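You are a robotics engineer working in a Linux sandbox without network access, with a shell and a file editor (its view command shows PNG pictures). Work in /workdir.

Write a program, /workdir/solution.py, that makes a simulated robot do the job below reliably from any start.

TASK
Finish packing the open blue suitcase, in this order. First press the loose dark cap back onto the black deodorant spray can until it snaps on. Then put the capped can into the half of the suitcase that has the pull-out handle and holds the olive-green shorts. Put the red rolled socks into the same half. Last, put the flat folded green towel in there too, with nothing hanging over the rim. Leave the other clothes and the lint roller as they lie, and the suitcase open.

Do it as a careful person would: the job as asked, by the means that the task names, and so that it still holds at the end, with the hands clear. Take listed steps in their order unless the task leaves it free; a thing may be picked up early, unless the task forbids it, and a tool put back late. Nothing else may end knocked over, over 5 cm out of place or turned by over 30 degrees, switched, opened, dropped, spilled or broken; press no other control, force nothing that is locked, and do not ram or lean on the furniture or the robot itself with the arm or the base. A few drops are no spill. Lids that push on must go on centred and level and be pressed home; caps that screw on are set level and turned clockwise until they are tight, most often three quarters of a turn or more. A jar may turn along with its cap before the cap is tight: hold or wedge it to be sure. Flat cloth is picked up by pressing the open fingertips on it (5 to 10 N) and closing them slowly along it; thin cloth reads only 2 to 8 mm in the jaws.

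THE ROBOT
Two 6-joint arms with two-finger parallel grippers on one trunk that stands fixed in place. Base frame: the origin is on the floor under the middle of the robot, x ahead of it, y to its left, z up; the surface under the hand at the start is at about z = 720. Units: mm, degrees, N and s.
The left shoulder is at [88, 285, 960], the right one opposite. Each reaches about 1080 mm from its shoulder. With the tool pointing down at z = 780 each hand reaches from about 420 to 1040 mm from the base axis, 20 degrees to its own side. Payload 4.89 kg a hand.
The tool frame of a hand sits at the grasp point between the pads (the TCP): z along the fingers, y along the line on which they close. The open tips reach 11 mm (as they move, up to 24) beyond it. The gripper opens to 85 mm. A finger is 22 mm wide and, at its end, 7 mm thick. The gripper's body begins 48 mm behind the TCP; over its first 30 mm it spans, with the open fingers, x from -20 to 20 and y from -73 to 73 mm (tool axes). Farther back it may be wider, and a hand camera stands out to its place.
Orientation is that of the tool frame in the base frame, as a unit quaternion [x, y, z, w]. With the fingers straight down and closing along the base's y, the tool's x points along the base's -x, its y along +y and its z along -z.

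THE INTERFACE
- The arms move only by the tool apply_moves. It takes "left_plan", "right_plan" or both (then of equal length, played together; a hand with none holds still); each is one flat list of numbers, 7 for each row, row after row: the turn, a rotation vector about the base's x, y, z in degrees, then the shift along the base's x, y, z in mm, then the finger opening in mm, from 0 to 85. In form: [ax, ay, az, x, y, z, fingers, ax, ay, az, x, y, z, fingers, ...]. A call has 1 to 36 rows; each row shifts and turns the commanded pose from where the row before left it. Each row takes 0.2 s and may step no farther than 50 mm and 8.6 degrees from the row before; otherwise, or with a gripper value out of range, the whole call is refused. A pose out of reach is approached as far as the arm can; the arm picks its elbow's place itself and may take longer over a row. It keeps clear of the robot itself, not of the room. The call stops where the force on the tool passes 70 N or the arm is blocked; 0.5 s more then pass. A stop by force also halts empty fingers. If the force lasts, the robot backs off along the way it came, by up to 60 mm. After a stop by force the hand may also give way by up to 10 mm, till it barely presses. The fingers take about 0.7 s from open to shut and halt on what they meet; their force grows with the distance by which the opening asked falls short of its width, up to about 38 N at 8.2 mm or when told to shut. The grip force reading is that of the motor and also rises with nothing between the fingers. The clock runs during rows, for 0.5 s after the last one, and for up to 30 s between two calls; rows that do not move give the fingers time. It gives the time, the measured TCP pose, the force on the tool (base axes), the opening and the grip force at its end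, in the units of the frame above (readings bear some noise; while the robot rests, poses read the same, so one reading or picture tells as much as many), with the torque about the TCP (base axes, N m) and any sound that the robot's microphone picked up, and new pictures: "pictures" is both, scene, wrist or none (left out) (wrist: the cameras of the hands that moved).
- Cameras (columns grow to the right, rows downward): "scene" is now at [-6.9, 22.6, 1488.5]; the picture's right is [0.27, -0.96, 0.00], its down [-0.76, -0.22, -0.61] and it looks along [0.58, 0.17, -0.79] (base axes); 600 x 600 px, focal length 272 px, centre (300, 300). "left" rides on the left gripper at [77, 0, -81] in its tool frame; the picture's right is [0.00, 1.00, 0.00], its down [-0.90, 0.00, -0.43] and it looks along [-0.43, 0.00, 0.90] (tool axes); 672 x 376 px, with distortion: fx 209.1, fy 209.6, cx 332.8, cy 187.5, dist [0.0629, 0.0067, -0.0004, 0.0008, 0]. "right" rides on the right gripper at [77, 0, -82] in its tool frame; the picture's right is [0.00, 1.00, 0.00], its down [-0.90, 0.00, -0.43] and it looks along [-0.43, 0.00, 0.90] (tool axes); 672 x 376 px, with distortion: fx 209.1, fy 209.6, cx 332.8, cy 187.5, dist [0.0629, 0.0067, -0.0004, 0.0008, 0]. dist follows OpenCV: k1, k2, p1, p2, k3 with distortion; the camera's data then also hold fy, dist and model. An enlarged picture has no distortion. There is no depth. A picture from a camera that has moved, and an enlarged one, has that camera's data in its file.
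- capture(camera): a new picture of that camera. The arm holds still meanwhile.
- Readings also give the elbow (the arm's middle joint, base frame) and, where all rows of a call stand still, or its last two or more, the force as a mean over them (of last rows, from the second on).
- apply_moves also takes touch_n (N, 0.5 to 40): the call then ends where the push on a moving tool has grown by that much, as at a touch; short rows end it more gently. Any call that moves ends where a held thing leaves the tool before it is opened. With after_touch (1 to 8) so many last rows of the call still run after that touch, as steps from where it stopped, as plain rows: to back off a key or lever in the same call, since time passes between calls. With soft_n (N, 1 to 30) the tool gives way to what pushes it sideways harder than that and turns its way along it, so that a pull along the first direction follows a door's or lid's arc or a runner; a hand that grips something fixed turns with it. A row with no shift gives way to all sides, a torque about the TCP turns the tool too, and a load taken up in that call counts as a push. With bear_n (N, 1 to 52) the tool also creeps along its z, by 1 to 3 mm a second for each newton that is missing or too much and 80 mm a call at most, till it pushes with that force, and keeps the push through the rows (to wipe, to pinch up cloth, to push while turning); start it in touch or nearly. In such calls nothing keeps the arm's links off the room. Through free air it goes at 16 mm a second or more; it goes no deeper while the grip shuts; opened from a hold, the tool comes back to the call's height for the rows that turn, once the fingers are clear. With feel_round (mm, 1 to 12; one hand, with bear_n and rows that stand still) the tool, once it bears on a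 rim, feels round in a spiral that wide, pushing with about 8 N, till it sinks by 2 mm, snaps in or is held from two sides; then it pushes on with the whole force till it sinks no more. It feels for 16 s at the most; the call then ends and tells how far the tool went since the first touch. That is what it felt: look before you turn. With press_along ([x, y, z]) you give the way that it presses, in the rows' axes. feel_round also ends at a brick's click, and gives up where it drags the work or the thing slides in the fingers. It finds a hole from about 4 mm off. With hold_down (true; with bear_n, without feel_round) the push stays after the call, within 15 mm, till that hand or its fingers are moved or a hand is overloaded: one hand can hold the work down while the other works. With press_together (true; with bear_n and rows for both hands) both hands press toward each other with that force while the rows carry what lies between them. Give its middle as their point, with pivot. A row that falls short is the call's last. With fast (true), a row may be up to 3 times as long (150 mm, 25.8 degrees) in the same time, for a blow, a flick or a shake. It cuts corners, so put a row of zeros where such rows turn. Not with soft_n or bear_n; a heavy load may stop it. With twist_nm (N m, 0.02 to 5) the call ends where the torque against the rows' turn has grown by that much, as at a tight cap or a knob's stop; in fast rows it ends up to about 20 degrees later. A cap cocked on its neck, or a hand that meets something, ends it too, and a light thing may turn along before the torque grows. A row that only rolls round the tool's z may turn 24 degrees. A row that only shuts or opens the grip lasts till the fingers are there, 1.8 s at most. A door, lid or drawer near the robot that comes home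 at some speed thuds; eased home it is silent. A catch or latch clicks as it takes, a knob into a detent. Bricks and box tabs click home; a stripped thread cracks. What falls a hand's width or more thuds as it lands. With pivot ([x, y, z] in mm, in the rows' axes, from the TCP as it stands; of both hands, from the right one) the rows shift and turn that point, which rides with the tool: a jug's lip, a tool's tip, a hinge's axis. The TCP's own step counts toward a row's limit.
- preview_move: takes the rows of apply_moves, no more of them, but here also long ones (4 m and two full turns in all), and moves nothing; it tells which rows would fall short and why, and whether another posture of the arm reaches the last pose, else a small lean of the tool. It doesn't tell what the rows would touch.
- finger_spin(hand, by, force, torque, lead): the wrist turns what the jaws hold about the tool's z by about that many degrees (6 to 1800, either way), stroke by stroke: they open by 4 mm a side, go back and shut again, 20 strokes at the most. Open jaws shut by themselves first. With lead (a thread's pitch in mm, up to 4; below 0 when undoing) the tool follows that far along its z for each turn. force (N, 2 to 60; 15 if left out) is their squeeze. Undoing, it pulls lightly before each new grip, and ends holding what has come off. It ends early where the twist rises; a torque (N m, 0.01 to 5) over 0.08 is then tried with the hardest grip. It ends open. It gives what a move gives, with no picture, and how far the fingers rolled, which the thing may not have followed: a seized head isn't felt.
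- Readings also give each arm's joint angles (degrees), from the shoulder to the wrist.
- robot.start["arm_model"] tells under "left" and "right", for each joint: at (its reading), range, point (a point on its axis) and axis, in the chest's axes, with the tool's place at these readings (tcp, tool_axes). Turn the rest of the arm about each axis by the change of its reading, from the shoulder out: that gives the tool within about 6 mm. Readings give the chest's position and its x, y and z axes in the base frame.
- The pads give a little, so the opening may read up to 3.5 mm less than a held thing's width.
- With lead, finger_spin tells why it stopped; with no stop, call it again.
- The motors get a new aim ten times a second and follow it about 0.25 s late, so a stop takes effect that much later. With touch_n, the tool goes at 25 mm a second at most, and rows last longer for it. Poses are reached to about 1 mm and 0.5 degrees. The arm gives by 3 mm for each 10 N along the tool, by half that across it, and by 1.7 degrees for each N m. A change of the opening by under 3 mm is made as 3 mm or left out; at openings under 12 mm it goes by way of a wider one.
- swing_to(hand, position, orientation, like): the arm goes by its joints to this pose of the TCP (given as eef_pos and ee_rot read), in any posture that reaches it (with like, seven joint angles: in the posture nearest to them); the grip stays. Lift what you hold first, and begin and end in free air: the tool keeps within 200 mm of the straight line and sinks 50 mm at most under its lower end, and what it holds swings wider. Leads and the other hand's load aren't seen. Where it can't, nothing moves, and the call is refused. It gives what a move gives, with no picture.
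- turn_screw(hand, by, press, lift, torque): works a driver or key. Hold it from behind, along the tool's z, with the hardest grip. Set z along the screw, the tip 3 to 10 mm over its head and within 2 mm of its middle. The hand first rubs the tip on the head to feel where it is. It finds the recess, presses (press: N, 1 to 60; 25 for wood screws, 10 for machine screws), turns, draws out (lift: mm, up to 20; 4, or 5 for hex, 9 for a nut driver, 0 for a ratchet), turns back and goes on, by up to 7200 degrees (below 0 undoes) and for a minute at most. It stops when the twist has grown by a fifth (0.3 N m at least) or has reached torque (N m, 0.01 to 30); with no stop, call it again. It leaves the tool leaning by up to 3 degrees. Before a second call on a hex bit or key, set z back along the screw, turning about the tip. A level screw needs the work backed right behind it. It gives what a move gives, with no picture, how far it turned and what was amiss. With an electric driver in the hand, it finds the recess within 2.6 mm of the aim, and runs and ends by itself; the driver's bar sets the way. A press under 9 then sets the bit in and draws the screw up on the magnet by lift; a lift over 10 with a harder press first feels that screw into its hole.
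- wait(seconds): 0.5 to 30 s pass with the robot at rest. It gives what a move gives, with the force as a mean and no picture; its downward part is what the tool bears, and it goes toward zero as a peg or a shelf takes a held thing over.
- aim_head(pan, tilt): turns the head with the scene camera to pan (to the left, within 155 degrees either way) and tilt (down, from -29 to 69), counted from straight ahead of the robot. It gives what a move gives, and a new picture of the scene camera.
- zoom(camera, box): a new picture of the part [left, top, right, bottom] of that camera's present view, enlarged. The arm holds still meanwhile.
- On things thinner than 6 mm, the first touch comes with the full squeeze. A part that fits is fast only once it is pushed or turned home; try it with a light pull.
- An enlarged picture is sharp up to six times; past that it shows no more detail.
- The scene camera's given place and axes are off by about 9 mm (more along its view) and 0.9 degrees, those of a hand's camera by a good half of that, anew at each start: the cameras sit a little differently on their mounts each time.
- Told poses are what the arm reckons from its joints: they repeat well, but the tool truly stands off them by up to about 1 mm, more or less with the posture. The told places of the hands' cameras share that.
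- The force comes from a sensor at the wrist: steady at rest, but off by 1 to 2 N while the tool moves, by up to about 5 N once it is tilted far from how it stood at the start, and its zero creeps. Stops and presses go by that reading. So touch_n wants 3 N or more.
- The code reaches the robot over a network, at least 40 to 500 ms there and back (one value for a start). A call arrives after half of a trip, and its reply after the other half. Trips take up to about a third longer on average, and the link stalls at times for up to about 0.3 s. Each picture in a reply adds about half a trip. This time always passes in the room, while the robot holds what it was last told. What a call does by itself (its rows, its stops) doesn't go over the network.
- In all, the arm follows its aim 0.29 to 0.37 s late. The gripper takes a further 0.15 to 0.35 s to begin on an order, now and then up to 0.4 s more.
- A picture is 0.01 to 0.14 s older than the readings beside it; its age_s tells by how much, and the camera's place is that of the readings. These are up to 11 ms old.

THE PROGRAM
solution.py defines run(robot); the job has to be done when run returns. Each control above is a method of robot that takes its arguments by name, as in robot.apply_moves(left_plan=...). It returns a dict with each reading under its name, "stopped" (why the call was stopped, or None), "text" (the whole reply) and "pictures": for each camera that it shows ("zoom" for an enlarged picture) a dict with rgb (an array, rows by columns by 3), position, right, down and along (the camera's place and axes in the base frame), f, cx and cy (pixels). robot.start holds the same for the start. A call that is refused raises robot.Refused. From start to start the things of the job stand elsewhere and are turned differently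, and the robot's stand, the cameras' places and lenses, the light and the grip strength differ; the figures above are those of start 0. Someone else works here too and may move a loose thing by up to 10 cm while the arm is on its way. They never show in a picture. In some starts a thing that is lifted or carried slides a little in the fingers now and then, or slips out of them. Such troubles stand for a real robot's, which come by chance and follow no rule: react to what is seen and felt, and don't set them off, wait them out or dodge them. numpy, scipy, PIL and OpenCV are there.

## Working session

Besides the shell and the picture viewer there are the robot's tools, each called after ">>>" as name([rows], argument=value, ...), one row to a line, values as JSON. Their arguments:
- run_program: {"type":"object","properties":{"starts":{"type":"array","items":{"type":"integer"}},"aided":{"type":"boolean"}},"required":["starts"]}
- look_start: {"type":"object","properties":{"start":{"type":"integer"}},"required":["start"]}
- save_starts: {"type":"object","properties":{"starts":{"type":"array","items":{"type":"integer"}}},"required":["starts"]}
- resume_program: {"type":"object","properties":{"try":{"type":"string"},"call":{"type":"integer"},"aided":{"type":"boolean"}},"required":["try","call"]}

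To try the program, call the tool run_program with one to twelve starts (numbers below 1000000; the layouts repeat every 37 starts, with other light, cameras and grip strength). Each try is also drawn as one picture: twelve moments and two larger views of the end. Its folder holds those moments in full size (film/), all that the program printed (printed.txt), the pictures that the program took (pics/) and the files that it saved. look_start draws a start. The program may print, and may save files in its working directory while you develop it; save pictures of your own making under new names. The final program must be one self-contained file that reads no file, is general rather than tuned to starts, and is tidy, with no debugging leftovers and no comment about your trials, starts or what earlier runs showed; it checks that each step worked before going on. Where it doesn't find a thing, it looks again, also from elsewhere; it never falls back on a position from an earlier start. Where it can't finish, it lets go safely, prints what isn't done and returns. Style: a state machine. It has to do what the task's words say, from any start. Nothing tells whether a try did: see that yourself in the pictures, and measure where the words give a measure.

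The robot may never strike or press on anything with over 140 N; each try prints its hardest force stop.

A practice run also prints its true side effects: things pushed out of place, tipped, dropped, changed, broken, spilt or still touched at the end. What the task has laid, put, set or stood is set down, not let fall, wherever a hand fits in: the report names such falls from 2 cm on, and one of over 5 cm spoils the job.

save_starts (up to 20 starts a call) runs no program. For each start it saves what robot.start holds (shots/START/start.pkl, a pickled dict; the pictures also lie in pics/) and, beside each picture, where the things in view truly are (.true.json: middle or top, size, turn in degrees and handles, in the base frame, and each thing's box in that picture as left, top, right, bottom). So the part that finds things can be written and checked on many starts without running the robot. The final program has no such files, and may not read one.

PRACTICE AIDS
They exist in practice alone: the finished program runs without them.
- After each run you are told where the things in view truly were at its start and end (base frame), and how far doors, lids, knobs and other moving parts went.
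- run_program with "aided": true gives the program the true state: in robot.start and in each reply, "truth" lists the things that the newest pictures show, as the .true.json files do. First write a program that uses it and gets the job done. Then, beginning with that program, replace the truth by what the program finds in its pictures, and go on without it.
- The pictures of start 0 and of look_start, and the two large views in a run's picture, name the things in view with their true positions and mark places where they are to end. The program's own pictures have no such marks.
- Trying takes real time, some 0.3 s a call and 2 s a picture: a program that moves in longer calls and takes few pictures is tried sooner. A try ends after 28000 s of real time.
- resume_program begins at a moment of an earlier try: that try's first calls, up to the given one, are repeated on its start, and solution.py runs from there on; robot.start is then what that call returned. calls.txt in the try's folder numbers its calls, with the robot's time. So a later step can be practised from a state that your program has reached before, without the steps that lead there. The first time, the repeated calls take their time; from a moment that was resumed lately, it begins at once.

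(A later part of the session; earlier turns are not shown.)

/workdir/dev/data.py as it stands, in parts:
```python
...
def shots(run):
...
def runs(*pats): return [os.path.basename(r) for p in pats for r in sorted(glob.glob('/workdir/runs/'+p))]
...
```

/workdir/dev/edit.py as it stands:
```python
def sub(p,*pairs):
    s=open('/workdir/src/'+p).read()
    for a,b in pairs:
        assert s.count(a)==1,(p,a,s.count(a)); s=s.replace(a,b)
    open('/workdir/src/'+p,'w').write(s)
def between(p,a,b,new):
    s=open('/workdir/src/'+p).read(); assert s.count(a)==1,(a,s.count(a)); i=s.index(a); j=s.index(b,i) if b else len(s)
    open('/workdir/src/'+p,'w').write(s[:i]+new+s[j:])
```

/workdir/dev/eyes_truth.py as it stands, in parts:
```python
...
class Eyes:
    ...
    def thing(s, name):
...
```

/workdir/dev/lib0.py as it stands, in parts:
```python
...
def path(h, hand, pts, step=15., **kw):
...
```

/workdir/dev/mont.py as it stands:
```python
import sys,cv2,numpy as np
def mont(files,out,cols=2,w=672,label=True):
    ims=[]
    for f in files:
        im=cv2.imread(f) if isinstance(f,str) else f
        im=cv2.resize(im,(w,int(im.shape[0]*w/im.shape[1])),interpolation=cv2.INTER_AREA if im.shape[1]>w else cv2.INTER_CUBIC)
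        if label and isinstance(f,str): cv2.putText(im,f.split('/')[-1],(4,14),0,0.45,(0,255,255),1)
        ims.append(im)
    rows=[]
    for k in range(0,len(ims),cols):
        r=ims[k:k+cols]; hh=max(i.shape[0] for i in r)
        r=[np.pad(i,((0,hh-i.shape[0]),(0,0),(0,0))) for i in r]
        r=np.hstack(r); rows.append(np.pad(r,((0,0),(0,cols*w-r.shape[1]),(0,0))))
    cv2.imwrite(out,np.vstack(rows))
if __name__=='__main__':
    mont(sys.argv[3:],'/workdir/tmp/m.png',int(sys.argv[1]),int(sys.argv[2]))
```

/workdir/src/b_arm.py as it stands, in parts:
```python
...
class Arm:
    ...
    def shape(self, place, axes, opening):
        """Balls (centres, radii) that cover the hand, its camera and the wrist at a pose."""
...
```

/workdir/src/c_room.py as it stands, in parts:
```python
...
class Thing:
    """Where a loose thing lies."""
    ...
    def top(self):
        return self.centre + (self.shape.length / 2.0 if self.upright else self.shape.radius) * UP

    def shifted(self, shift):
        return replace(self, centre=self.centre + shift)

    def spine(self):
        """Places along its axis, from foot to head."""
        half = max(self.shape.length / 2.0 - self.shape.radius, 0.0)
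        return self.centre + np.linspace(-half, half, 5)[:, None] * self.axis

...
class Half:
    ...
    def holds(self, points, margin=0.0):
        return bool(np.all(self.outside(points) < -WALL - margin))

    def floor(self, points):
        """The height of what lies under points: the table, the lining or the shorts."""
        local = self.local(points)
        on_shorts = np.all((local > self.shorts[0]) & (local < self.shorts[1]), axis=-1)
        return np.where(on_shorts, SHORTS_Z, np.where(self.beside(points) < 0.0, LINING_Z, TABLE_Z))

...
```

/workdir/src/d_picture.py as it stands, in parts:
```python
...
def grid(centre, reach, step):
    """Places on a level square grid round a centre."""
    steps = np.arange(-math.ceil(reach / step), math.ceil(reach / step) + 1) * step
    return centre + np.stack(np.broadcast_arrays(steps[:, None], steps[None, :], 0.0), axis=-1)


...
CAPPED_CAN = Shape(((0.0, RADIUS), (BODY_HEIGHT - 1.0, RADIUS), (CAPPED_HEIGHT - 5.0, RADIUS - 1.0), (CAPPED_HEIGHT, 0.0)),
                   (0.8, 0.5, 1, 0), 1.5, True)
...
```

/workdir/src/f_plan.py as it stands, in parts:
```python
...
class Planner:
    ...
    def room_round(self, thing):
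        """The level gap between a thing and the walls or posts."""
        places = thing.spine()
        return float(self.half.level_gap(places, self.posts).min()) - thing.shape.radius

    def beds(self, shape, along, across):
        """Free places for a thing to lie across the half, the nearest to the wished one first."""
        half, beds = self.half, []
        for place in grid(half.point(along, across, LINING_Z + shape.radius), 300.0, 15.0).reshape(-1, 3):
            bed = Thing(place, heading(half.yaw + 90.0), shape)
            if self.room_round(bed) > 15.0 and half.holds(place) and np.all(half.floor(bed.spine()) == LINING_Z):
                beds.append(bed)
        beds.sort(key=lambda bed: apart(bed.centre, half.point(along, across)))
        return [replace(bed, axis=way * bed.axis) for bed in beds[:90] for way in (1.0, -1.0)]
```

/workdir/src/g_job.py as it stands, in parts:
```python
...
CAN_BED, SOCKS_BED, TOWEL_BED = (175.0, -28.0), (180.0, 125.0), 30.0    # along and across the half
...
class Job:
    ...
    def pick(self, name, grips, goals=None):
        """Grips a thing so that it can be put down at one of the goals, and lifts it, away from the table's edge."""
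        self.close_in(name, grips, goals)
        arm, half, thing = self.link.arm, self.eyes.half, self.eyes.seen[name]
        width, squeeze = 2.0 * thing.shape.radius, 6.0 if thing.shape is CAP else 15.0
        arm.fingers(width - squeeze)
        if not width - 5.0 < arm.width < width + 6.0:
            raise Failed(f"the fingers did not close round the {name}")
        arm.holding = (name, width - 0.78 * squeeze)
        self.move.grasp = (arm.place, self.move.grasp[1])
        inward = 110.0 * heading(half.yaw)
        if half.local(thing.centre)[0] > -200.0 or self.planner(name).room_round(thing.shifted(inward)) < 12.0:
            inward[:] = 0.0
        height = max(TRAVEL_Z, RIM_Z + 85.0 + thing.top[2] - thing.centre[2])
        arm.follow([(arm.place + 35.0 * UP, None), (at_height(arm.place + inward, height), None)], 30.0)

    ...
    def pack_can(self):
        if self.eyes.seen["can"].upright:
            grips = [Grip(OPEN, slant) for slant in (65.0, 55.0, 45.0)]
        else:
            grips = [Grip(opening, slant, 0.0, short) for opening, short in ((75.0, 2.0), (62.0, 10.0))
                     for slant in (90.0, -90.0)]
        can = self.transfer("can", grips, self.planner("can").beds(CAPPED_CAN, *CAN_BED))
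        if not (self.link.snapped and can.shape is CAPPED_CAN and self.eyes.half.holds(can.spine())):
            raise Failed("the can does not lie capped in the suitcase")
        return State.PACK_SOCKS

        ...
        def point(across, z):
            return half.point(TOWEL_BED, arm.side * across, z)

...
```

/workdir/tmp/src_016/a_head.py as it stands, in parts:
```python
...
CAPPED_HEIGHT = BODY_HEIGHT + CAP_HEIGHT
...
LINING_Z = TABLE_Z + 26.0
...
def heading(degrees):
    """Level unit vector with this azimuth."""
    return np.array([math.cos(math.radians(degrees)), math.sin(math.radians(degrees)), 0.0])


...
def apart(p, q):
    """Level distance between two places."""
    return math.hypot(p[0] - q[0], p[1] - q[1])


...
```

>>> run_program(starts=[5,7,9,11,3,4], aided=true)

```text
start 5: the program ran to its end; ended at 279 s after 125 calls; force stops 0; side effects: none; picture: runs/020_start5/film.png
truly, at the start (base frame, mm): deodorant can middle [252.0, 88.0, 797.0], turned -154.0 degrees; suitcase middle [511.0, -184.0, 780.0], turned -90.0 degrees; clean rolled socks middle [700.0, 70.0, 748.0]; folded towel middle [352.0, 600.0, 725.0], its own corners [[457.0, 751.0, 723.0], [449.0, 749.0, 729.0], [450.0, 451.0, 728.0], [453.0, 453.0, 723.0]], 53% lying open; baggage label middle [528.0, 17.0, 816.0], its own corners [[497.0, 16.0, 794.0], [568.0, 19.0, 798.0], [537.0, 17.0, 829.0], [514.0, 17.0, 835.0]], 24% lying open; suitcase pull handle middle [407.0, -198.0, 734.0], slid to 0.0 (shut 0.0, open 400.0); olive shorts middle [331.0, -156.0, 770.0], its own corners (two of the hem, then the upper outer ends) [[258.0, -39.0, 792.0], [258.0, -257.0, 756.0], [416.0, -234.0, 747.0], [373.0, -24.0, 747.0]], the middle of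 its top edge [374.0, -155.0, 747.0], 27% lying open; grey lint roller roll middle [532.0, 163.0, 748.0], turned to -0.7 degrees (shut 0.0, open 360.0); third lock dial middle [357.0, 2.0, 782.0], turned to 252.0 degrees (shut 0.0, open 324.0); lint roller middle [455.0, 158.0, 745.0], turned -86.0 degrees; second lock dial middle [342.0, 2.0, 782.0], turned to 72.0 degrees (shut 0.0, open 324.0); dirt-bike t-shirt middle [539.0, 277.0, 726.0], its own corners (two of the hem, then the upper outer ends) [[229.0, 222.0, 731.0], [228.0, 219.0, 727.0], [728.0, 245.0, 725.0], [708.0, 372.0, 732.0]], the middle of its top edge [808.0, 323.0, 722.0], 51% lying open; first lock dial middle [328.0, 2.0, 782.0], turned to 144.0 degrees (shut 0.0, open 324.0)
truly, at the end (base frame, mm): deodorant can middle [685.0, -231.0, 770.0], turned 0.0 degrees; suitcase middle [511.0, -184.0, 780.0], turned -90.0 degrees; clean rolled socks middle [690.0, -77.0, 774.0]; folded towel middle [536.0, -167.0, 763.0], its own corners [[597.0, -237.0, 749.0], [604.0, -123.0, 753.0], [598.0, -293.0, 750.0], [496.0, -260.0, 749.0]], 33% lying open; lock-side suitcase hook middle [355.0, -810.0, 815.0], turned to 90.0 degrees (shut 0.0, open 90.0); suitcase lid middle [512.0, -603.0, 750.0], turned to 180.0 degrees (shut 0.0, open 180.0); trousers middle [718.0, 710.0, 769.0], its own corners (two of the hem, then the upper outer ends) [[580.0, 572.0, 786.0], [757.0, 538.0, 801.0], [800.0, 746.0, 740.0], [599.0, 842.0, 735.0]], the middle of its top edge [750.0, 784.0, 769.0], 21% lying open; long end of the drawcord middle [601.0, 831.0, 738.0]
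truly, parts that move: suitcase pull handle slides from 0 (shut) to 400 (open) mm: 0 at the start, 0 to 0 on the way, 0 at the end; grey lint roller roll turns from 0 (shut) to 360 (open) degrees: -0.7 at the start, -0.7 to -0.7 on the way, -0.7 at the end; third lock dial turns from 0 (shut) to 324 (open) degrees: 252 at the start, 252 to 252 on the way, 252 at the end; second lock dial turns from 0 (shut) to 324 (open) degrees: 72 at the start, 72 to 72 on the way, 72 at the end; first lock dial turns from 0 (shut) to 324 (open) degrees: 144 at the start, 144 to 144 on the way, 144 at the end; suitcase lid turns from 0 (shut) to 180 (open) degrees: 180 at the start, 180 to 180 on the way, 180 at the end; pull handle release button slides from 0 (shut) to 4 (open) mm: -0 at the start, -0 to -0 on the way, -0 at the end; back left castor turns from 0 (shut) to 360 (open) degrees: 2.3 at the start, 2.3 to 2.3 on the way, 2.3 at the end
DROP at [297.0, 88.0, 911.0] call 56 t 105.2 PACK_CAN: the can slipped out of the fingers
DROP at [348.0, 638.0, 1031.0] call 107 t 223.0 TAKE_TOWEL: the towel slipped out of the fingers
end inspect t 279.3 calls 126 cpu 11

start 7: the program ran to its end; ended at 276 s after 114 calls; force stops 0; side effects: none; picture: runs/020_start7/film.png
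truly, at the start (base frame, mm): deodorant can middle [332.0, 180.0, 797.0], turned 7.0 degrees; suitcase middle [561.0, -84.0, 780.0], turned -90.0 degrees; clean rolled socks middle [750.0, 170.0, 748.0]; folded towel middle [402.0, 700.0, 725.0], its own corners [[507.0, 851.0, 723.0], [499.0, 849.0, 729.0], [500.0, 551.0, 728.0], [503.0, 553.0, 723.0]], 53% lying open; baggage label middle [578.0, 117.0, 816.0], its own corners [[547.0, 116.0, 794.0], [618.0, 119.0, 798.0], [587.0, 117.0, 829.0], [564.0, 117.0, 835.0]], 24% lying open; suitcase pull handle middle [457.0, -98.0, 734.0], slid to 0.0 (shut 0.0, open 400.0); olive shorts middle [381.0, -56.0, 770.0], its own corners (two of the hem, then the upper outer ends) [[308.0, 61.0, 792.0], [308.0, -157.0, 756.0], [466.0, -134.0, 747.0], [423.0, 76.0, 747.0]], the middle of its top edge [424.0, -55.0, 747.0], 27% lying open; third lock dial middle [407.0, 102.0, 782.0], turned to 252.0 degrees (shut 0.0, open 324.0); second lock dial middle [393.0, 102.0, 782.0], turned to 72.0 degrees (shut 0.0, open 324.0); first lock dial middle [378.0, 102.0, 782.0], turned to 144.0 degrees (shut 0.0, open 324.0); lint roller middle [506.0, 258.0, 745.0], turned -86.0 degrees; grey lint roller roll middle [582.0, 263.0, 748.0], turned to -0.7 degrees (shut 0.0, open 360.0); dirt-bike t-shirt middle [589.0, 377.0, 726.0], its own corners (two of the hem, then the upper outer ends) [[279.0, 322.0, 731.0], [278.0, 319.0, 727.0], [778.0, 345.0, 725.0], [758.0, 472.0, 732.0]], the middle of its top edge [858.0, 423.0, 722.0], 51% lying open; pull handle release button middle [275.0, -98.0, 734.0], slid to -0.0 (shut 0.0, open 4.0); lid middle [400.0, 160.0, 741.0], turned -90.0 degrees
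truly, at the end (base frame, mm): deodorant can middle [743.0, -131.0, 770.0], turned 180.0 degrees; suitcase middle [561.0, -84.0, 780.0], turned -90.0 degrees; clean rolled socks middle [740.0, 28.0, 774.0]; folded towel middle [598.0, -66.0, 765.0], its own corners [[599.0, -88.0, 750.0], [692.0, -37.0, 777.0], [707.0, 5.0, 749.0], [647.0, -178.0, 753.0]], 30% lying open; lock-side suitcase hook middle [405.0, -710.0, 815.0], turned to 90.0 degrees (shut 0.0, open 90.0); suitcase lid middle [562.0, -503.0, 750.0], turned to 180.0 degrees (shut 0.0, open 180.0); wheel-side suitcase hook middle [760.0, -710.0, 815.0], turned to 90.0 degrees (shut 0.0, open 90.0)
truly, parts that move: suitcase pull handle slides from 0 (shut) to 400 (open) mm: 0 at the start, 0 to 0 on the way, 0 at the end; third lock dial turns from 0 (shut) to 324 (open) degrees: 252 at the start, 252 to 252 on the way, 252 at the end; second lock dial turns from 0 (shut) to 324 (open) degrees: 72 at the start, 72 to 72 on the way, 72 at the end; first lock dial turns from 0 (shut) to 324 (open) degrees: 144 at the start, 144 to 144 on the way, 144 at the end; grey lint roller roll turns from 0 (shut) to 360 (open) degrees: -0.7 at the start, -0.7 to -0.6 on the way, -0.7 at the end; pull handle release button slides from 0 (shut) to 4 (open) mm: -0 at the start, -0 to -0 on the way, -0 at the end; suitcase lid turns from 0 (shut) to 180 (open) degrees: 180 at the start, 180 to 180 on the way, 180 at the end; back right wheel turns from 0 (shut) to 360 (open) degrees: 0 at the start, 0 to 0 on the way, 0 at the end
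DROP at [518.0, 458.0, 1168.0] call 96 t 217.6 LAY_TOWEL: the towel slipped out of the fingers
end inspect t 275.6 calls 115 cpu 10

start 9: the program ran to its end; ended at 266 s after 127 calls; force stops 0; side effects: none; picture: runs/020_start9/film.png
truly, at the start (base frame, mm): deodorant can middle [227.0, 74.0, 797.0], turned 113.0 degrees; suitcase middle [511.0, -184.0, 780.0], turned -90.0 degrees; clean rolled socks middle [700.0, 70.0, 748.0]; folded towel middle [352.0, 600.0, 725.0], its own corners [[457.0, 751.0, 723.0], [449.0, 749.0, 729.0], [450.0, 451.0, 728.0], [453.0, 453.0, 723.0]], 53% lying open; grey lint roller roll middle [532.0, 163.0, 748.0], turned to -0.7 degrees (shut 0.0, open 360.0); dirt-bike t-shirt middle [539.0, 277.0, 726.0], its own corners (two of the hem, then the upper outer ends) [[229.0, 222.0, 731.0], [228.0, 219.0, 727.0], [728.0, 245.0, 725.0], [708.0, 372.0, 732.0]], the middle of its top edge [808.0, 323.0, 722.0], 51% lying open; lint roller middle [455.0, 158.0, 745.0], turned -86.0 degrees; baggage label middle [528.0, 17.0, 816.0], its own corners [[497.0, 16.0, 794.0], [568.0, 19.0, 798.0], [537.0, 17.0, 829.0], [514.0, 17.0, 835.0]], 24% lying open; suitcase pull handle middle [407.0, -198.0, 734.0], slid to 0.0 (shut 0.0, open 400.0); olive shorts middle [331.0, -156.0, 770.0], its own corners (two of the hem, then the upper outer ends) [[258.0, -39.0, 792.0], [258.0, -257.0, 756.0], [416.0, -234.0, 747.0], [373.0, -24.0, 747.0]], the middle of its top edge [374.0, -155.0, 747.0], 27% lying open
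truly, at the end (base frame, mm): deodorant can middle [678.0, -198.0, 770.0], turned 0.0 degrees; suitcase middle [511.0, -184.0, 780.0], turned -90.0 degrees; clean rolled socks middle [633.0, -59.0, 774.0]; folded towel middle [571.0, -173.0, 768.0], its own corners [[591.0, -83.0, 795.0], [594.0, -61.0, 781.0], [619.0, -169.0, 749.0], [532.0, -184.0, 752.0]], 26% lying open; lock-side suitcase hook middle [355.0, -810.0, 815.0], turned to 90.0 degrees (shut 0.0, open 90.0); suitcase lid middle [512.0, -603.0, 750.0], turned to 180.0 degrees (shut 0.0, open 180.0); trousers middle [718.0, 710.0, 769.0], its own corners (two of the hem, then the upper outer ends) [[580.0, 572.0, 786.0], [757.0, 538.0, 801.0], [800.0, 746.0, 740.0], [599.0, 842.0, 735.0]], the middle of its top edge [750.0, 784.0, 769.0], 21% lying open; long end of the drawcord middle [601.0, 831.0, 738.0]
truly, parts that move: grey lint roller roll turns from 0 (shut) to 360 (open) degrees: -0.7 at the start, -0.7 to 3.8 on the way, 2.8 at the end; suitcase pull handle slides from 0 (shut) to 400 (open) mm: 0 at the start, 0 to 0 on the way, 0 at the end; suitcase lid turns from 0 (shut) to 180 (open) degrees: 180 at the start, 180 to 180 on the way, 180 at the end; pull handle release button slides from 0 (shut) to 4 (open) mm: -0 at the start, -0 to -0 on the way, -0 at the end; first lock dial turns from 0 (shut) to 324 (open) degrees: 144 at the start, 144 to 144 on the way, 144 at the end; second lock dial turns from 0 (shut) to 324 (open) degrees: 72 at the start, 72 to 72 on the way, 72 at the end; third lock dial turns from 0 (shut) to 324 (open) degrees: 252 at the start, 252 to 252 on the way, 252 at the end; back left castor turns from 0 (shut) to 360 (open) degrees: 2.2 at the start, 2.2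 to 2.5 on the way, 2.5 at the end
call 57 t 104.0 PACK_CAN: the can slipped out of the fingers
DROP at [545.0, 70.0, 1174.0] call 109 t 213.6 LAY_TOWEL: the towel slipped out of the fingers
end inspect t 265.6 calls 128 cpu 12

start 11: the program ran to its end; ended at 263 s after 115 calls; force stops 0; side effects: none; picture: runs/020_start11/film.png
truly, at the start (base frame, mm): deodorant can middle [285.0, 89.0, 797.0], turned 4.0 degrees; suitcase middle [561.0, -184.0, 780.0], turned -90.0 degrees; clean rolled socks middle [750.0, 70.0, 748.0]; folded towel middle [402.0, 600.0, 725.0], its own corners [[507.0, 751.0, 723.0], [499.0, 749.0, 729.0], [500.0, 451.0, 728.0], [503.0, 453.0, 723.0]], 53% lying open; baggage label middle [578.0, 17.0, 816.0], its own corners [[547.0, 16.0, 794.0], [618.0, 19.0, 798.0], [587.0, 17.0, 829.0], [564.0, 17.0, 835.0]], 24% lying open; suitcase pull handle middle [457.0, -198.0, 734.0], slid to 0.0 (shut 0.0, open 400.0); olive shorts middle [381.0, -156.0, 770.0], its own corners (two of the hem, then the upper outer ends) [[308.0, -39.0, 792.0], [308.0, -257.0, 756.0], [466.0, -234.0, 747.0], [423.0, -24.0, 747.0]], the middle of its top edge [424.0, -155.0, 747.0], 27% lying open; lint roller middle [505.0, 158.0, 745.0], turned -86.0 degrees; grey lint roller roll middle [582.0, 163.0, 748.0], turned to -0.7 degrees (shut 0.0, open 360.0); dirt-bike t-shirt middle [589.0, 277.0, 726.0], its own corners (two of the hem, then the upper outer ends) [[279.0, 222.0, 731.0], [278.0, 219.0, 727.0], [778.0, 245.0, 725.0], [758.0, 372.0, 732.0]], the middle of its top edge [858.0, 323.0, 722.0], 51% lying open
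truly, at the end (base frame, mm): deodorant can middle [739.0, -230.0, 770.0], turned -180.0 degrees; suitcase middle [561.0, -184.0, 780.0], turned -90.0 degrees; clean rolled socks middle [742.0, -75.0, 774.0]; folded towel middle [576.0, -251.0, 766.0], its own corners [[573.0, -178.0, 755.0], [658.0, -188.0, 749.0], [561.0, -233.0, 762.0], [555.0, -181.0, 749.0]], 25% lying open; lock-side suitcase hook middle [405.0, -810.0, 815.0], turned to 90.0 degrees (shut 0.0, open 90.0); suitcase lid middle [562.0, -603.0, 750.0], turned to 180.0 degrees (shut 0.0, open 180.0)
truly, parts that move: suitcase pull handle slides from 0 (shut) to 400 (open) mm: 0 at the start, 0 to 0 on the way, 0 at the end; grey lint roller roll turns from 0 (shut) to 360 (open) degrees: -0.7 at the start, -0.7 to -0.7 on the way, -0.7 at the end; suitcase lid turns from 0 (shut) to 180 (open) degrees: 180 at the start, 180 to 180 on the way, 180 at the end; pull handle release button slides from 0 (shut) to 4 (open) mm: -0 at the start, -0 to -0 on the way, -0 at the end; first lock dial turns from 0 (shut) to 324 (open) degrees: 144 at the start, 144 to 144 on the way, 144 at the end; second lock dial turns from 0 (shut) to 324 (open) degrees: 72 at the start, 72 to 72 on the way, 72 at the end; third lock dial turns from 0 (shut) to 324 (open) degrees: 252 at the start, 252 to 252 on the way, 252 at the end; back left castor turns from 0 (shut) to 360 (open) degrees: 2.3 at the start, 2.3 to 2.3 on the way, 2.3 at the end
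DROP at [594.0, -306.0, 1042.0] call 96 t 204.6 LAY_TOWEL: the towel slipped out of the fingers
end inspect t 263.1 calls 116 cpu 10

start 3: the program ran to its end; ended at 260 s after 118 calls; force stops 0; side effects: none; picture: runs/020_start3/film.png
truly, at the start (base frame, mm): deodorant can middle [296.0, 78.0, 797.0], turned 7.0 degrees; suitcase middle [561.0, -184.0, 780.0], turned -90.0 degrees; clean rolled socks middle [750.0, 70.0, 748.0]; folded towel middle [402.0, 600.0, 725.0], its own corners [[507.0, 751.0, 723.0], [499.0, 749.0, 729.0], [500.0, 451.0, 728.0], [503.0, 453.0, 723.0]], 53% lying open; dirt-bike t-shirt middle [589.0, 277.0, 726.0], its own corners (two of the hem, then the upper outer ends) [[279.0, 222.0, 731.0], [278.0, 219.0, 727.0], [778.0, 245.0, 725.0], [758.0, 372.0, 732.0]], the middle of its top edge [858.0, 323.0, 722.0], 51% lying open; grey lint roller roll middle [582.0, 163.0, 748.0], turned to -0.7 degrees (shut 0.0, open 360.0); lint roller middle [505.0, 158.0, 745.0], turned -86.0 degrees; olive shorts middle [381.0, -156.0, 770.0], its own corners (two of the hem, then the upper outer ends) [[308.0, -39.0, 792.0], [308.0, -257.0, 756.0], [466.0, -234.0, 747.0], [423.0, -24.0, 747.0]], the middle of its top edge [424.0, -155.0, 747.0], 27% lying open; baggage label middle [578.0, 17.0, 816.0], its own corners [[547.0, 16.0, 794.0], [618.0, 19.0, 798.0], [587.0, 17.0, 829.0], [564.0, 17.0, 835.0]], 24% lying open; suitcase pull handle middle [457.0, -198.0, 734.0], slid to 0.0 (shut 0.0, open 400.0)
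truly, at the end (base frame, mm): deodorant can middle [728.0, -294.0, 770.0], turned 179.0 degrees; suitcase middle [561.0, -184.0, 780.0], turned -90.0 degrees; clean rolled socks middle [743.0, -69.0, 774.0]; folded towel middle [583.0, -176.0, 759.0], its own corners [[684.0, -76.0, 749.0], [685.0, -39.0, 750.0], [681.0, -294.0, 749.0], [626.0, -274.0, 749.0]], 40% lying open; lock-side suitcase hook middle [405.0, -810.0, 815.0], turned to 90.0 degrees (shut 0.0, open 90.0); suitcase lid middle [562.0, -603.0, 750.0], turned to 180.0 degrees (shut 0.0, open 180.0)
truly, parts that move: grey lint roller roll turns from 0 (shut) to 360 (open) degrees: -0.7 at the start, -0.7 to -0.7 on the way, -0.7 at the end; suitcase pull handle slides from 0 (shut) to 400 (open) mm: 0 at the start, 0 to 0 on the way, 0 at the end; suitcase lid turns from 0 (shut) to 180 (open) degrees: 180 at the start, 180 to 180 on the way, 180 at the end; pull handle release button slides from 0 (shut) to 4 (open) mm: -0 at the start, -0 to -0 on the way, -0 at the end; first lock dial turns from 0 (shut) to 324 (open) degrees: 144 at the start, 144 to 144 on the way, 144 at the end; second lock dial turns from 0 (shut) to 324 (open) degrees: 72 at the start, 72 to 72 on the way, 72 at the end; third lock dial turns from 0 (shut) to 324 (open) degrees: 252 at the start, 252 to 252 on the way, 252 at the end; back left castor turns from 0 (shut) to 360 (open) degrees: 2.2 at the start, 2.2 to 2.4 on the way, 2.4 at the end
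DROP at [389.0, 78.0, 984.0] call 57 t 107.1 PACK_CAN: the can slipped out of the fingers
end inspect t 260.2 calls 119 cpu 11

start 4: the program ran to its end; ended at 264 s after 129 calls; force stops 0; side effects: none; picture: runs/020_start4/film.png
truly, at the start (base frame, mm): deodorant can middle [327.0, 133.0, 797.0], turned -107.0 degrees; suitcase middle [612.0, -134.0, 780.0], turned -90.0 degrees; clean rolled socks middle [800.0, 120.0, 748.0]; folded towel middle [452.0, 650.0, 725.0], its own corners [[557.0, 802.0, 723.0], [549.0, 799.0, 729.0], [550.0, 501.0, 728.0], [553.0, 503.0, 723.0]], 53% lying open; baggage label middle [628.0, 68.0, 816.0], its own corners [[597.0, 67.0, 794.0], [668.0, 69.0, 798.0], [637.0, 68.0, 829.0], [614.0, 67.0, 835.0]], 24% lying open; olive shorts middle [431.0, -106.0, 770.0], its own corners (two of the hem, then the upper outer ends) [[358.0, 11.0, 792.0], [358.0, -207.0, 756.0], [516.0, -184.0, 747.0], [473.0, 26.0, 747.0]], the middle of its top edge [474.0, -105.0, 747.0], 27% lying open; third lock dial middle [457.0, 52.0, 782.0], turned to 252.0 degrees (shut 0.0, open 324.0); second lock dial middle [442.0, 52.0, 782.0], turned to 72.0 degrees (shut 0.0, open 324.0); suitcase pull handle middle [507.0, -148.0, 734.0], slid to 0.0 (shut 0.0, open 400.0); first lock dial middle [428.0, 52.0, 782.0], turned to 144.0 degrees (shut 0.0, open 324.0); dirt-bike t-shirt middle [639.0, 327.0, 726.0], its own corners (two of the hem, then the upper outer ends) [[329.0, 272.0, 731.0], [328.0, 269.0, 727.0], [828.0, 295.0, 725.0], [808.0, 422.0, 732.0]], the middle of its top edge [908.0, 374.0, 722.0], 51% lying open; lid middle [450.0, 110.0, 741.0], turned -90.0 degrees; grey lint roller roll middle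 [632.0, 213.0, 748.0], turned to -0.7 degrees (shut 0.0, open 360.0); pull handle release button middle [325.0, -148.0, 734.0], slid to -0.0 (shut 0.0, open 4.0)
truly, at the end (base frame, mm): deodorant can middle [790.0, -166.0, 770.0], turned 0.0 degrees; suitcase middle [612.0, -134.0, 780.0], turned -90.0 degrees; clean rolled socks middle [792.0, -22.0, 774.0]; folded towel middle [645.0, -131.0, 761.0], its own corners [[737.0, -5.0, 749.0], [695.0, -41.0, 754.0], [691.0, -258.0, 751.0], [711.0, -231.0, 749.0]], 36% lying open; lock-side suitcase hook middle [455.0, -760.0, 815.0], turned to 90.0 degrees (shut 0.0, open 90.0); suitcase lid middle [612.0, -553.0, 750.0], turned to 180.0 degrees (shut 0.0, open 180.0)
truly, parts that move: third lock dial turns from 0 (shut) to 324 (open) degrees: 252 at the start, 252 to 252 on the way, 252 at the end; second lock dial turns from 0 (shut) to 324 (open) degrees: 72 at the start, 72 to 72 on the way, 72 at the end; suitcase pull handle slides from 0 (shut) to 400 (open) mm: 0 at the start, 0 to 0 on the way, 0 at the end; first lock dial turns from 0 (shut) to 324 (open) degrees: 144 at the start, 144 to 144 on the way, 144 at the end; grey lint roller roll turns from 0 (shut) to 360 (open) degrees: -0.7 at the start, -4.2 to -0.7 on the way, -4.2 at the end; pull handle release button slides from 0 (shut) to 4 (open) mm: -0 at the start, -0 to -0 on the way, -0 at the end; suitcase lid turns from 0 (shut) to 180 (open) degrees: 180 at the start, 180 to 180 on the way, 180 at the end; back left castor turns from 0 (shut) to 360 (open) degrees: 2.3 at the start, 2.3 to 2.3 on the way, 2.3 at the end
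DROP at [460.0, 111.0, 1008.0] call 58 t 103.5 PACK_CAN: the can slipped out of the fingers
DROP at [802.0, 117.0, 925.0] call 90 t 173.0 PACK_SOCKS: the socks slipped out of the fingers
end inspect t 264.0 calls 130 cpu 13
```

```bash
cd /workdir && python3 - <<'E'
import sys; sys.path.insert(0,'dev')
from env import *
mont([shots(r)[-1]['file'] for r in runs('020*')],'tmp/m.png',3,480); print(runs('020*'))
E
python3 dev/log.py 3 57 82 can | cut -c1-230; echo; python3 dev/log.py 9 56 96 can,socks | cut -c1-230
```

```text
['020_start11', '020_start3', '020_start4', '020_start5', '020_start7', '020_start9']
57 107.1 pack_can  [389.0,77.6,984.4] Fz -1.9 w 33.3  heard: thud can[393,81,797]t0
     > ! Slipped the can slipped out of the fingers
58 108.4 pack_can  [389.0,77.0,984.4] Fz -2.1 w 48.3  can[393,81,797]t0
59 109.4 pack_can  [389.0,77.0,984.4] Fz -2.1 w 48.3  can[393,81,797]t0
60 112.6 size_up  [435.3,76.9,967.2] Fz 0.4 w 85.3  can[393,81,797]t0
61 zoom left can[393,81,797]t0
     > best 0.90 0.31 ; spot can left capped [394.1, 82.2, 803.5] up err [1.1, 1.2, 6.5] ; plan left o85.0 sl65.0 room 21 z [-0.58, -0.69, -0.42] goal [737.0, -221.0, 770.0]
62 116.7 pack_can  [430.3,123.4,945.3] Fz 0.0 w 85.3  can[393,81,797]t0
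63 zoom left can[393,81,797]t0
     > best 0.88 0.43 ; check can 2.4 capped [392.4, 80.5, 803.5] up err [-0.6, -0.5, 6.5]
64 121.2 pack_can touch=4.0 [428.5,123.7,865.2] Fz -0.7 w 85.3  can[393,81,797]t0
65 zoom left can[393,81,797]t0
     > best 0.83 0.36 ; check can 1.3 capped [391.6, 79.4, 803.5] up err [-1.4, -1.6, 6.5]
66 125.8 pack_can touch=4.0 [391.0,79.3,803.8] Fz -0.2 w 85.3  can[393,81,797]t0
67 127.7 pack_can  [391.0,79.4,803.9] Fz -0.2 w 47.6  can[393,81,797]t0
68 130.1 pack_can  [390.5,79.6,1009.0] Fz -2.4 w 47.6  can[394,80,922]t2
69 136.9 pack_can  [593.9,-96.3,958.0] Fz 0.0 w 47.6  can[592,-183,960]t89
70 139.8 pack_can  [737.5,-221.9,840.2] Fz -0.1 w 47.6  can[736,-308,841]t88
71 141.6 pack_can touch=4.5 [737.4,-220.2,822.1] Fz 0.3 w 47.6 stopped in row 6 (left ha can[736,-306,824]t89
72 143.7 pack_can touch=10.0 [738.0,-218.3,798.2] Fz -0.6 w 47.6 stopped in row 8 (left ha can[736,-303,812]t98
73 145.1 pack_can  [738.1,-218.3,798.5] Fz 1.1 w 68.3  can[728,-294,770]t90
74 147.3 pack_can  [737.9,-192.8,954.5] Fz 0.6 w 68.3  can[728,-294,770]t90
75 149.2 pack_can  [699.8,-158.7,968.0] Fz 0.5 w 85.3  can[728,-294,770]t90
76 zoom left can[728,-294,770]t90
     > best 0.29 0.29 ; best 0.84 0.84 ; spot can left capped [729.4, -285.2, 770.0] 90 err [1.4, 8.8, 0.0]
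77 155.4 pack_can  [429.7,639.5,1098.8] Fz 0.0 w 85.3  can[728,-294,770]t90
78 159.5 pack_can R  [762.7,-253.5,969.8] Fz -0.1 w 85.3  can[728,-294,770]t90
79 zoom right can[728,-294,770]t90
     > best 0.36 0.30 ; best 0.77 0.77 ; spot can right capped [721.4, -291.7, 770.0] 90 err [-6.6, 2.3, 0.0]
80 164.7 pack_socks R  [430.5,-638.9,1100.0] Fz -0.6 w 85.3  can[728,-294,770]t90
81 zoom scene can[728,-294,770]t90
     > spot socks scene  [755.8, 71.1, 748.0] 112 err [5.8, 1.1, 0.0]
82 169.8 pack_socks  [768.2,26.3,968.2] Fz -0.1 w 85.3  can[728,-294,770]t90

56 101.9 pack_can  [544.5,-97.9,957.6] Fz -1.3 w 47.7  can[545,-106,958]t89 socks[700,70,748]t
57 104.0 pack_can  [690.5,-221.4,924.8] Fz -0.9 w 32.9 stopped in row 9 (left ha heard: thud can[687,-212,770]t90 socks[700,70,748]t
     > ! Slipped the can slipped out of the fingers
58 105.2 pack_can  [690.2,-221.2,924.7] Fz -0.8 w 48.0  can[688,-212,770]t90 socks[700,70,748]t
59 106.3 pack_can  [689.9,-221.0,954.7] Fz -1.2 w 48.0  can[688,-212,770]t90 socks[700,70,748]t
60 109.4 size_up  [644.0,-220.7,967.9] Fz 0.6 w 84.9  can[688,-212,770]t90 socks[700,70,748]t
61 zoom left can[688,-212,770]t90 socks[700,70,748]t
     > best 0.31 0.28 ; best 0.68 0.68 ; spot can left capped [689.7, -205.0, 770.0] 88 err [1.7, 7.0, 0.0] ; plan left o75.0 sl90.0 room 10 z [0.26, -0.01, -0.97] goal [675.0, -190.0, 770.0]
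62 114.3 pack_can  [665.2,-204.4,943.7] Fz 0.8 w 74.7  can[688,-212,770]t90 socks[700,70,748]t
63 zoom left can[688,-212,770]t90 socks[700,70,748]t
     > best 0.68 ; check can 0.8 capped [690.1, -204.3, 770.0] 88 err [2.1, 7.7, 0.0]
64 118.6 pack_can touch=4.0 [665.3,-204.6,863.6] Fz 1.0 w 74.7  can[688,-212,770]t90 socks[700,70,748]t
65 zoom left can[688,-212,770]t90 socks[700,70,748]t
     > best 0.67 ; check can 0.9 capped [689.4, -205.0, 770.0] 88 err [1.4, 7.0, 0.0]
66 123.2 pack_can touch=4.0 [687.4,-204.3,772.2] Fz 0.5 w 74.7  can[688,-212,770]t90 socks[700,70,748]t
67 124.7 pack_can  [687.1,-204.4,774.3] Fz 3.8 w 47.1  can[688,-212,770]t90 socks[700,70,748]t
68 126.7 pack_can  [687.8,-204.4,953.2] Fz -1.2 w 47.1  can[688,-212,949]t90 socks[700,70,748]t
69 128.2 pack_can  [683.2,-199.0,955.2] Fz -1.1 w 47.1  can[683,-207,951]t90 socks[700,70,748]t
70 129.6 pack_can  [675.4,-189.8,841.6] Fz -0.8 w 47.1  can[675,-198,837]t90 socks[700,70,748]t
71 133.3 pack_can touch=4.5 [675.6,-190.4,774.0] Fz 1.5 w 47.1 stopped in row 16 (left h can[676,-198,770]t90 socks[700,70,748]t
72 134.6 pack_can  [675.6,-190.3,774.0] Fz 1.0 w 67.6  can[678,-198,770]t90 socks[700,70,748]t
73 136.8 pack_can  [675.3,-190.6,954.9] Fz -0.2 w 67.6  can[678,-198,770]t90 socks[700,70,748]t
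74 138.7 pack_can  [642.1,-222.1,967.8] Fz 0.6 w 85.2  can[678,-198,770]t90 socks[700,70,748]t
75 zoom left can[678,-198,770]t90 socks[700,70,748]t
     > best 0.39 0.28 ; best 0.70 0.70 ; spot can left capped [679.5, -190.3, 770.0] 90 err [1.5, 7.7, 0.0]
76 145.2 pack_socks  [430.4,640.0,1099.5] Fz 0.0 w 85.2  can[678,-198,770]t90 socks[700,70,748]t
77 zoom scene can[678,-198,770]t90 socks[700,70,748]t
     > spot socks scene  [710.9, 74.9, 748.0] -174 err [10.9, 4.9, 0.0]
78 149.4 pack_socks  [722.4,29.7,966.2] Fz 0.5 w 85.2  can[678,-198,770]t90 socks[700,70,748]t
79 zoom left can[678,-198,770]t90 socks[700,70,748]t
     > spot socks left  [700.6, 70.9, 748.0] 104 err [0.6, 0.9, 0.0] ; plan left o80.0 sl90.0 room 10 z [0.0, 0.0, -1.0] goal [620.0, -67.0, 774.0]
80 150.9 pack_socks  [700.3,71.7,930.6] Fz 0.6 w 80.3  can[678,-198,770]t90 socks[700,70,748]t
81 zoom left can[678,-198,770]t90 socks[700,70,748]t
     > spot socks left  [701.5, 69.4, 748.0] 103 err [1.5, -0.6, 0.0] ; check socks 1.8  [701.5, 69.4, 748.0] 103 err [1.5, -0.6, 0.0]
82 155.2 pack_socks touch=4.0 [700.7,71.6,844.3] Fz 0.8 w 80.3  can[678,-198,770]t90 socks[700,70,748]t
83 zoom left can[678,-198,770]t90 socks[700,70,748]t
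     > spot socks left  [701.3, 67.5, 748.0] 106 err [1.3, -2.5, 0.0] ; check socks 1.8  [701.3, 67.5, 748.0] 106 err [1.3, -2.5, 0.0]
84 160.0 pack_socks touch=4.0 [700.4,67.9,748.3] Fz 1.3 w 80.3  can[678,-198,770]t90 socks[700,70,748]t
85 161.4 pack_socks  [700.9,67.6,750.5] Fz 4.9 w 57.4  can[678,-198,770]t90 socks[700,70,748]t
86 163.7 pack_socks  [700.3,67.8,952.6] Fz -0.8 w 56.7  can[678,-198,770]t90 socks[700,70,950]t
87 169.0 pack_socks  [700.7,67.3,955.0] Fz -0.1 w 56.7  can[678,-198,770]t90 socks[701,65,952]t
88 171.6 pack_socks  [619.2,-66.8,843.0] Fz 0.5 w 56.7  can[678,-198,770]t90 socks[619,-69,840]t
89 175.3 pack_socks touch=4.5 [619.9,-67.1,777.4] Fz 2.5 w 56.7 stopped in row 16 (left h can[678,-198,770]t90 socks[620,-69,775]t
90 176.6 pack_socks  [620.0,-67.2,776.1] Fz 0.7 w 76.9  can[678,-198,770]t90 socks[620,-69,774]t
91 178.8 pack_socks  [620.0,-67.0,955.5] Fz 1.0 w 76.9  can[678,-198,770]t90 socks[620,-69,774]t
92 180.5 pack_socks  [620.0,-21.3,967.4] Fz 0.6 w 85.2  can[678,-198,770]t90 socks[620,-69,774]t
93 zoom left can[678,-198,770]t90 socks[620,-69,774]t
     > spot socks left  [619.6, -66.5, 774.0] 93 err [-0.4, 2.5, 0.0]
94 184.5 take_towel  [428.9,639.9,1100.6] Fz 0.5 w 85.2  can[678,-198,770]t90 socks[620,-69,774]t
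95 zoom scene can[678,-198,770]t90 socks[620,-69,774]t
     > spot towel scene None
96 186.0 take_towel aim_head pan=44.90328928621573 tilt=43.260133371005765 [429.3,639.6,1100.5] Fz 0.4 w 85.2  can[678,-198,770]t90 socks[620,-69,774]t
```

View /workdir/tmp/m.png

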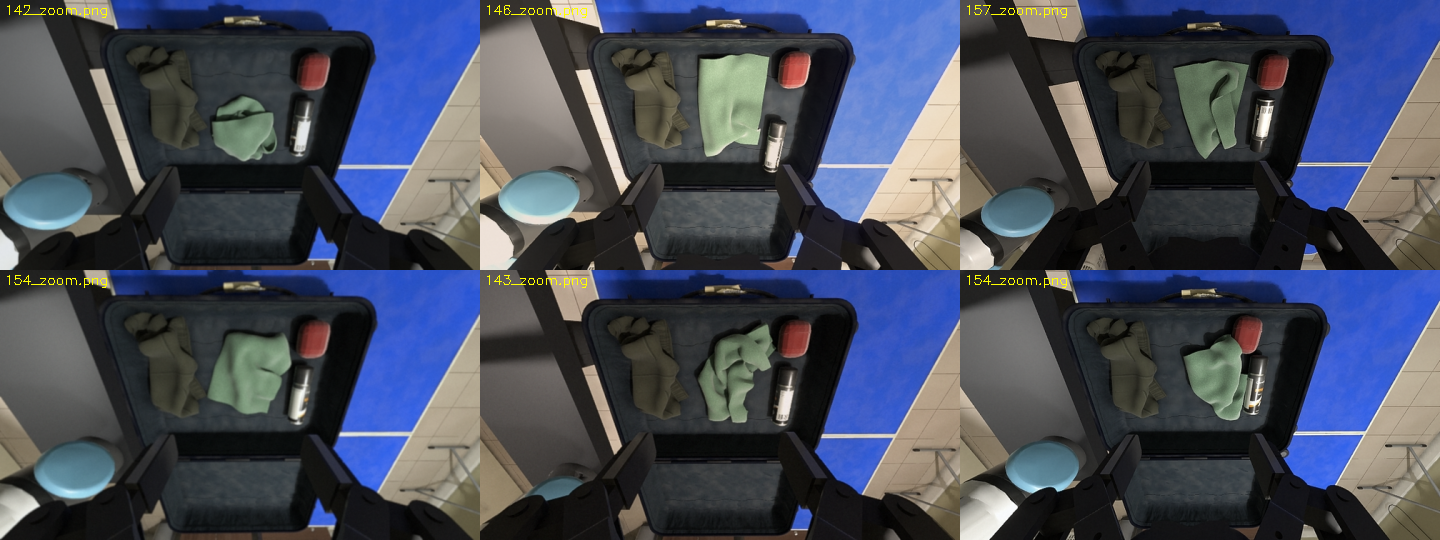

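```bash
cd /workdir && python3 - <<'E'
import sys; sys.path.insert(0,'dev')
from edit import *
between('f_plan.py','    def beds(self',None,'''    def beds(self, shape, along, across, slack=0.0):
        """Free places for a thing to lie across the half with some slack at its foot, the nearest to the wished one first."""
        half, wish, beds = self.half, self.half.point(along, across, LINING_Z + shape.radius), []
        for place in sorted(grid(wish, 300.0, 15.0).reshape(-1, 3), key=lambda place: apart(place, wish)):
            for way in (90.0, -90.0):
                bed = Thing(place, heading(half.yaw + way), shape)
                if (len(beds) < 180 and half.holds(place) and np.all(half.floor(bed.spine()) == LINING_Z)
                        and min(self.room_round(bed), self.room_round(bed.shifted(-slack * bed.axis))) > 15.0):
                    beds.append(bed)
        return beds
''')
sub('g_job.py',('beds(CAPPED_CAN, *CAN_BED))','beds(CAPPED_CAN, *CAN_BED, CAPPED_HEIGHT / 2.0))'),
('RIM_Z + 85.0 + thing.top[2]','RIM_Z + 95.0 + thing.top[2]'))
E
cat tmp/t28.py
```

```text
exec(open('/workdir/dev/env.py').read())
class L: pass
def arms_at(read):
    l=L(); l.readings=read; return [Arm(l,'left'),Arm(l,'right')]
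import pickle
read=[s for s in shots('016_start100') if s['n']==49 or s['n']==48][0]['read']; arms=arms_at(read)
for st in range(0,37,2):
    T={t['name']:t for f in sorted(glob.glob(f'/workdir/shots/{st}/pics/*.true.json')) for t in (lambda j: j if isinstance(j,list) else j.get('things',j))(json.load(open(f)))}
    h=half_of({'truth':T}); can=Thing(np.array(T['deodorant can']['centre']),UP,BARE_CAN); cap=Thing(np.array(T['suitcase']['centre'])+[-161,244,-39],UP,CAP)
    t0=time.time(); m=Planner(arms,h,can.posts()).move(cap,[Grip(62.,s,8.5) for s in(0.,15.,30.)],[cap]); o=f'{st} d{apart(can.centre,cap.centre):.0f} cap {m.arm.name} sl{m.grip.slant} room {m.room:.0f} {time.time()-t0:.1f}s'
    p=Planner(arms,h,[]); cc=Thing(can.centre+6.5*UP,UP,CAPPED_CAN)
    t0=time.time(); m=p.move(cc,[Grip(85.,s) for s in(65.,55.,45.)],p.beds(CAPPED_CAN,175,-15)); o+=f' | can {m.arm.name} sl{m.grip.slant} side {azimuth(m.grasp[1][:,0]):.0f} room {m.room:.0f} bed {h.local(m.goal.centre).round()} {azimuth(m.goal.axis):.0f} roll {m.arm.roll(*m.grasp):.0f}>{m.arm.roll(*m.release):.0f} {time.time()-t0:.1f}s'
    p=Planner(arms,h,m.goal.posts()); so=Thing(np.array(T['clean rolled socks']['centre']),heading(103),SOCKS)
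    t0=time.time(); m=p.move(so,[Grip(80.,s) for s in(90.,75.,105.)],p.beds(SOCKS,180,125)); o+=f' | socks sl{m.grip.slant} room {m.room:.0f} bed {h.local(m.goal.centre).round()} roll {m.arm.roll(*m.grasp):.0f}>{m.arm.roll(*m.release):.0f} {time.time()-t0:.1f}s'
    print(o)
```

```bash
cd /workdir && sed -i 's/p.beds(CAPPED_CAN,175,-15)/p.beds(CAPPED_CAN,175,-28,83.5)/; s/for s in(0.,15.,30.)/for s in(0.,-14.,-26.)/; s/range(0,37,2)/range(0,37,3)/' tmp/t28.py && python3 tmp/t28.py
```

```text
0 d111 cap left sl0.0 room 18 0.2s | can left sl65.0 side -140 room 42 bed [175.   2.] 90 roll -20>61 0.3s | socks sl90.0 room 12 bed [120. 125.] roll 63>-117 0.2s
3 d106 cap left sl0.0 room 18 0.2s | can left sl65.0 side -140 room 34 bed [175.   2.] 90 roll -26>60 0.3s | socks sl90.0 room 12 bed [120. 125.] roll 60>-119 0.1s
6 d110 cap left sl0.0 room 19 0.2s | can left sl65.0 side -140 room 40 bed [175.   2.] 90 roll -17>68 0.3s | socks sl90.0 room 11 bed [120. 125.] roll 68>-110 0.2s
9 d124 cap left sl0.0 room 18 0.2s | can left sl65.0 side -140 room 36 bed [175.   2.] 90 roll -28>58 0.3s | socks sl90.0 room 12 bed [120. 125.] roll 59>-120 0.1s
12 d70 cap left sl0.0 room 6 0.2s | can left sl65.0 side -130 room 31 bed [175.   2.] 90 roll -26>61 0.3s | socks sl90.0 room 12 bed [120. 125.] roll 63>-117 0.2s
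15 d80 cap left sl0.0 room 11 0.2s | can left sl65.0 side -130 room 42 bed [175.   2.] 90 roll -20>66 0.3s | socks sl90.0 room 12 bed [120. 125.] roll 68>-112 0.2s
18 d112 cap left sl0.0 room 19 0.2s | can left sl65.0 side -130 room 41 bed [175.   2.] 90 roll -19>65 0.3s | socks sl90.0 room 12 bed [120. 125.] roll 67>-113 0.1s
21 d127 cap left sl0.0 room 18 0.2s | can left sl65.0 side -140 room 31 bed [175.   2.] 90 roll -27>60 0.3s | socks sl90.0 room 12 bed [120. 125.] roll 60>-119 0.2s
24 d113 cap left sl0.0 room 19 0.2s | can left sl65.0 side -140 room 42 bed [175.   2.] 90 roll -16>67 0.3s | socks sl90.0 room 11 bed [120. 125.] roll 68>-112 0.1s
27 d127 cap left sl0.0 room 19 0.2s | can left sl65.0 side -130 room 41 bed [175.   2.] 90 roll -19>65 0.3s | socks sl90.0 room 12 bed [120. 125.] roll 67>-113 0.2s
30 d79 cap left sl0.0 room 12 0.2s | can left sl65.0 side -130 room 41 bed [175.   2.] 90 roll -20>66 0.3s | socks sl90.0 room 12 bed [120. 125.] roll 68>-112 0.1s
33 d75 cap left sl0.0 room 9 0.2s | can left sl65.0 side -120 room 50 bed [175.   2.] 90 roll -22>65 0.3s | socks sl90.0 room 11 bed [120. 125.] roll 67>-113 0.1s
36 d107 cap left sl0.0 room 18 0.2s | can left sl65.0 side -130 room 31 bed [175.   2.] 90 roll -26>61 0.3s | socks sl90.0 room 12 bed [120. 125.] roll 63>-117 0.1s
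```

```bash
cd /workdir && sed -i 's/p.beds(CAPPED_CAN,175,-28,83.5)/p.beds(CAPPED_CAN,175,62,83.5)/; s/SOCKS,180,125/SOCKS,180,-82/; s/range(0,37,3)/range(0,37,2)/' tmp/t28.py && sed -i "s/| socks sl/| socks {m.arm.name} ease {m.arm.ease(at_height(m.release[0],955),m.release[1]):.0f} sl/" tmp/t28.py && python3 tmp/t28.py | cut -d'|' -f2-
```

```text
 can left sl65.0 side -140 room 42 bed [175.  32.] 90 roll -20>63 0.3s | socks left ease 12 sl75.0 room 21 bed [ 180. -112.] roll 67>54 0.2s
 can left sl65.0 side -150 room 45 bed [175.  32.] 90 roll -20>63 0.3s | socks left ease 3 sl75.0 room 21 bed [120. -97.] roll 64>53 0.4s
 can left sl65.0 side -140 room 45 bed [175.  32.] 90 roll -21>66 0.3s | socks left ease 6 sl75.0 room 21 bed [ 150. -112.] roll 68>56 0.3s
 can left sl65.0 side -140 room 40 bed [175.  32.] 90 roll -17>70 0.3s | socks left ease 17 sl75.0 room 21 bed [ 180. -112.] roll 72>60 0.3s
 can left sl65.0 side -120 room 37 bed [175.  32.] 90 roll -25>69 0.3s | socks left ease 19 sl75.0 room 21 bed [ 165. -112.] roll 72>58 0.2s
 can left sl65.0 side -130 room 40 bed [175.  32.] 90 roll -25>66 0.2s | socks left ease 7 sl75.0 room 21 bed [ 150. -112.] roll 68>56 0.3s
 can left sl65.0 side -130 room 31 bed [175.  32.] 90 roll -26>63 0.3s | socks left ease 12 sl75.0 room 21 bed [ 180. -112.] roll 67>54 0.2s
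 can left sl65.0 side -130 room 34 bed [175.  32.] 90 roll -32>62 0.3s | socks left ease 6 sl75.0 room 21 bed [ 150. -112.] roll 64>52 0.3s
 can left sl65.0 side -140 room 40 bed [175.  32.] 90 roll -20>65 0.3s | socks left ease 21 sl75.0 room 21 bed [ 180. -112.] roll 68>55 0.2s
 can left sl65.0 side -130 room 41 bed [175.  32.] 90 roll -19>67 0.2s | socks left ease 45 sl75.0 room 21 bed [ 180. -112.] roll 71>56 0.2s
 can left sl65.0 side -130 room 42 bed [175.  32.] 90 roll -25>65 0.3s | socks left ease 21 sl75.0 room 21 bed [ 180. -112.] roll 68>55 0.2s
 can left sl65.0 side -140 room 40 bed [175.  32.] 90 roll -25>62 0.3s | socks left ease 6 sl75.0 room 21 bed [ 150. -112.] roll 64>52 0.3s
 can left sl65.0 side -140 room 42 bed [175.  32.] 90 roll -16>69 0.3s | socks left ease 19 sl75.0 room 21 bed [ 165. -112.] roll 72>58 0.2s
 can left sl65.0 side -130 room 42 bed [175.  32.] 90 roll -19>67 0.3s | socks left ease 44 sl75.0 room 21 bed [ 180. -112.] roll 71>56 0.2s
 can left sl65.0 side -130 room 41 bed [175.  32.] 90 roll -24>63 0.3s | socks left ease 12 sl75.0 room 21 bed [ 180. -112.] roll 67>54 0.2s
 can left sl65.0 side -130 room 41 bed [175.  32.] 90 roll -20>69 0.3s | socks left ease 19 sl75.0 room 21 bed [ 165. -112.] roll 72>58 0.2s
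 can left sl65.0 side -140 room 29 bed [175.  32.] 90 roll -21>66 0.3s | socks left ease 7 sl75.0 room 21 bed [ 150. -112.] roll 68>56 0.3s
 can left sl65.0 side -140 room 40 bed [175.  32.] 90 roll -21>65 0.3s | socks left ease 21 sl75.0 room 21 bed [ 180. -112.] roll 68>55 0.2s
 can left sl65.0 side -130 room 31 bed [175.  32.] 90 roll -26>63 0.3s | socks left ease 12 sl75.0 room 21 bed [ 180. -112.] roll 67>54 0.2s
```

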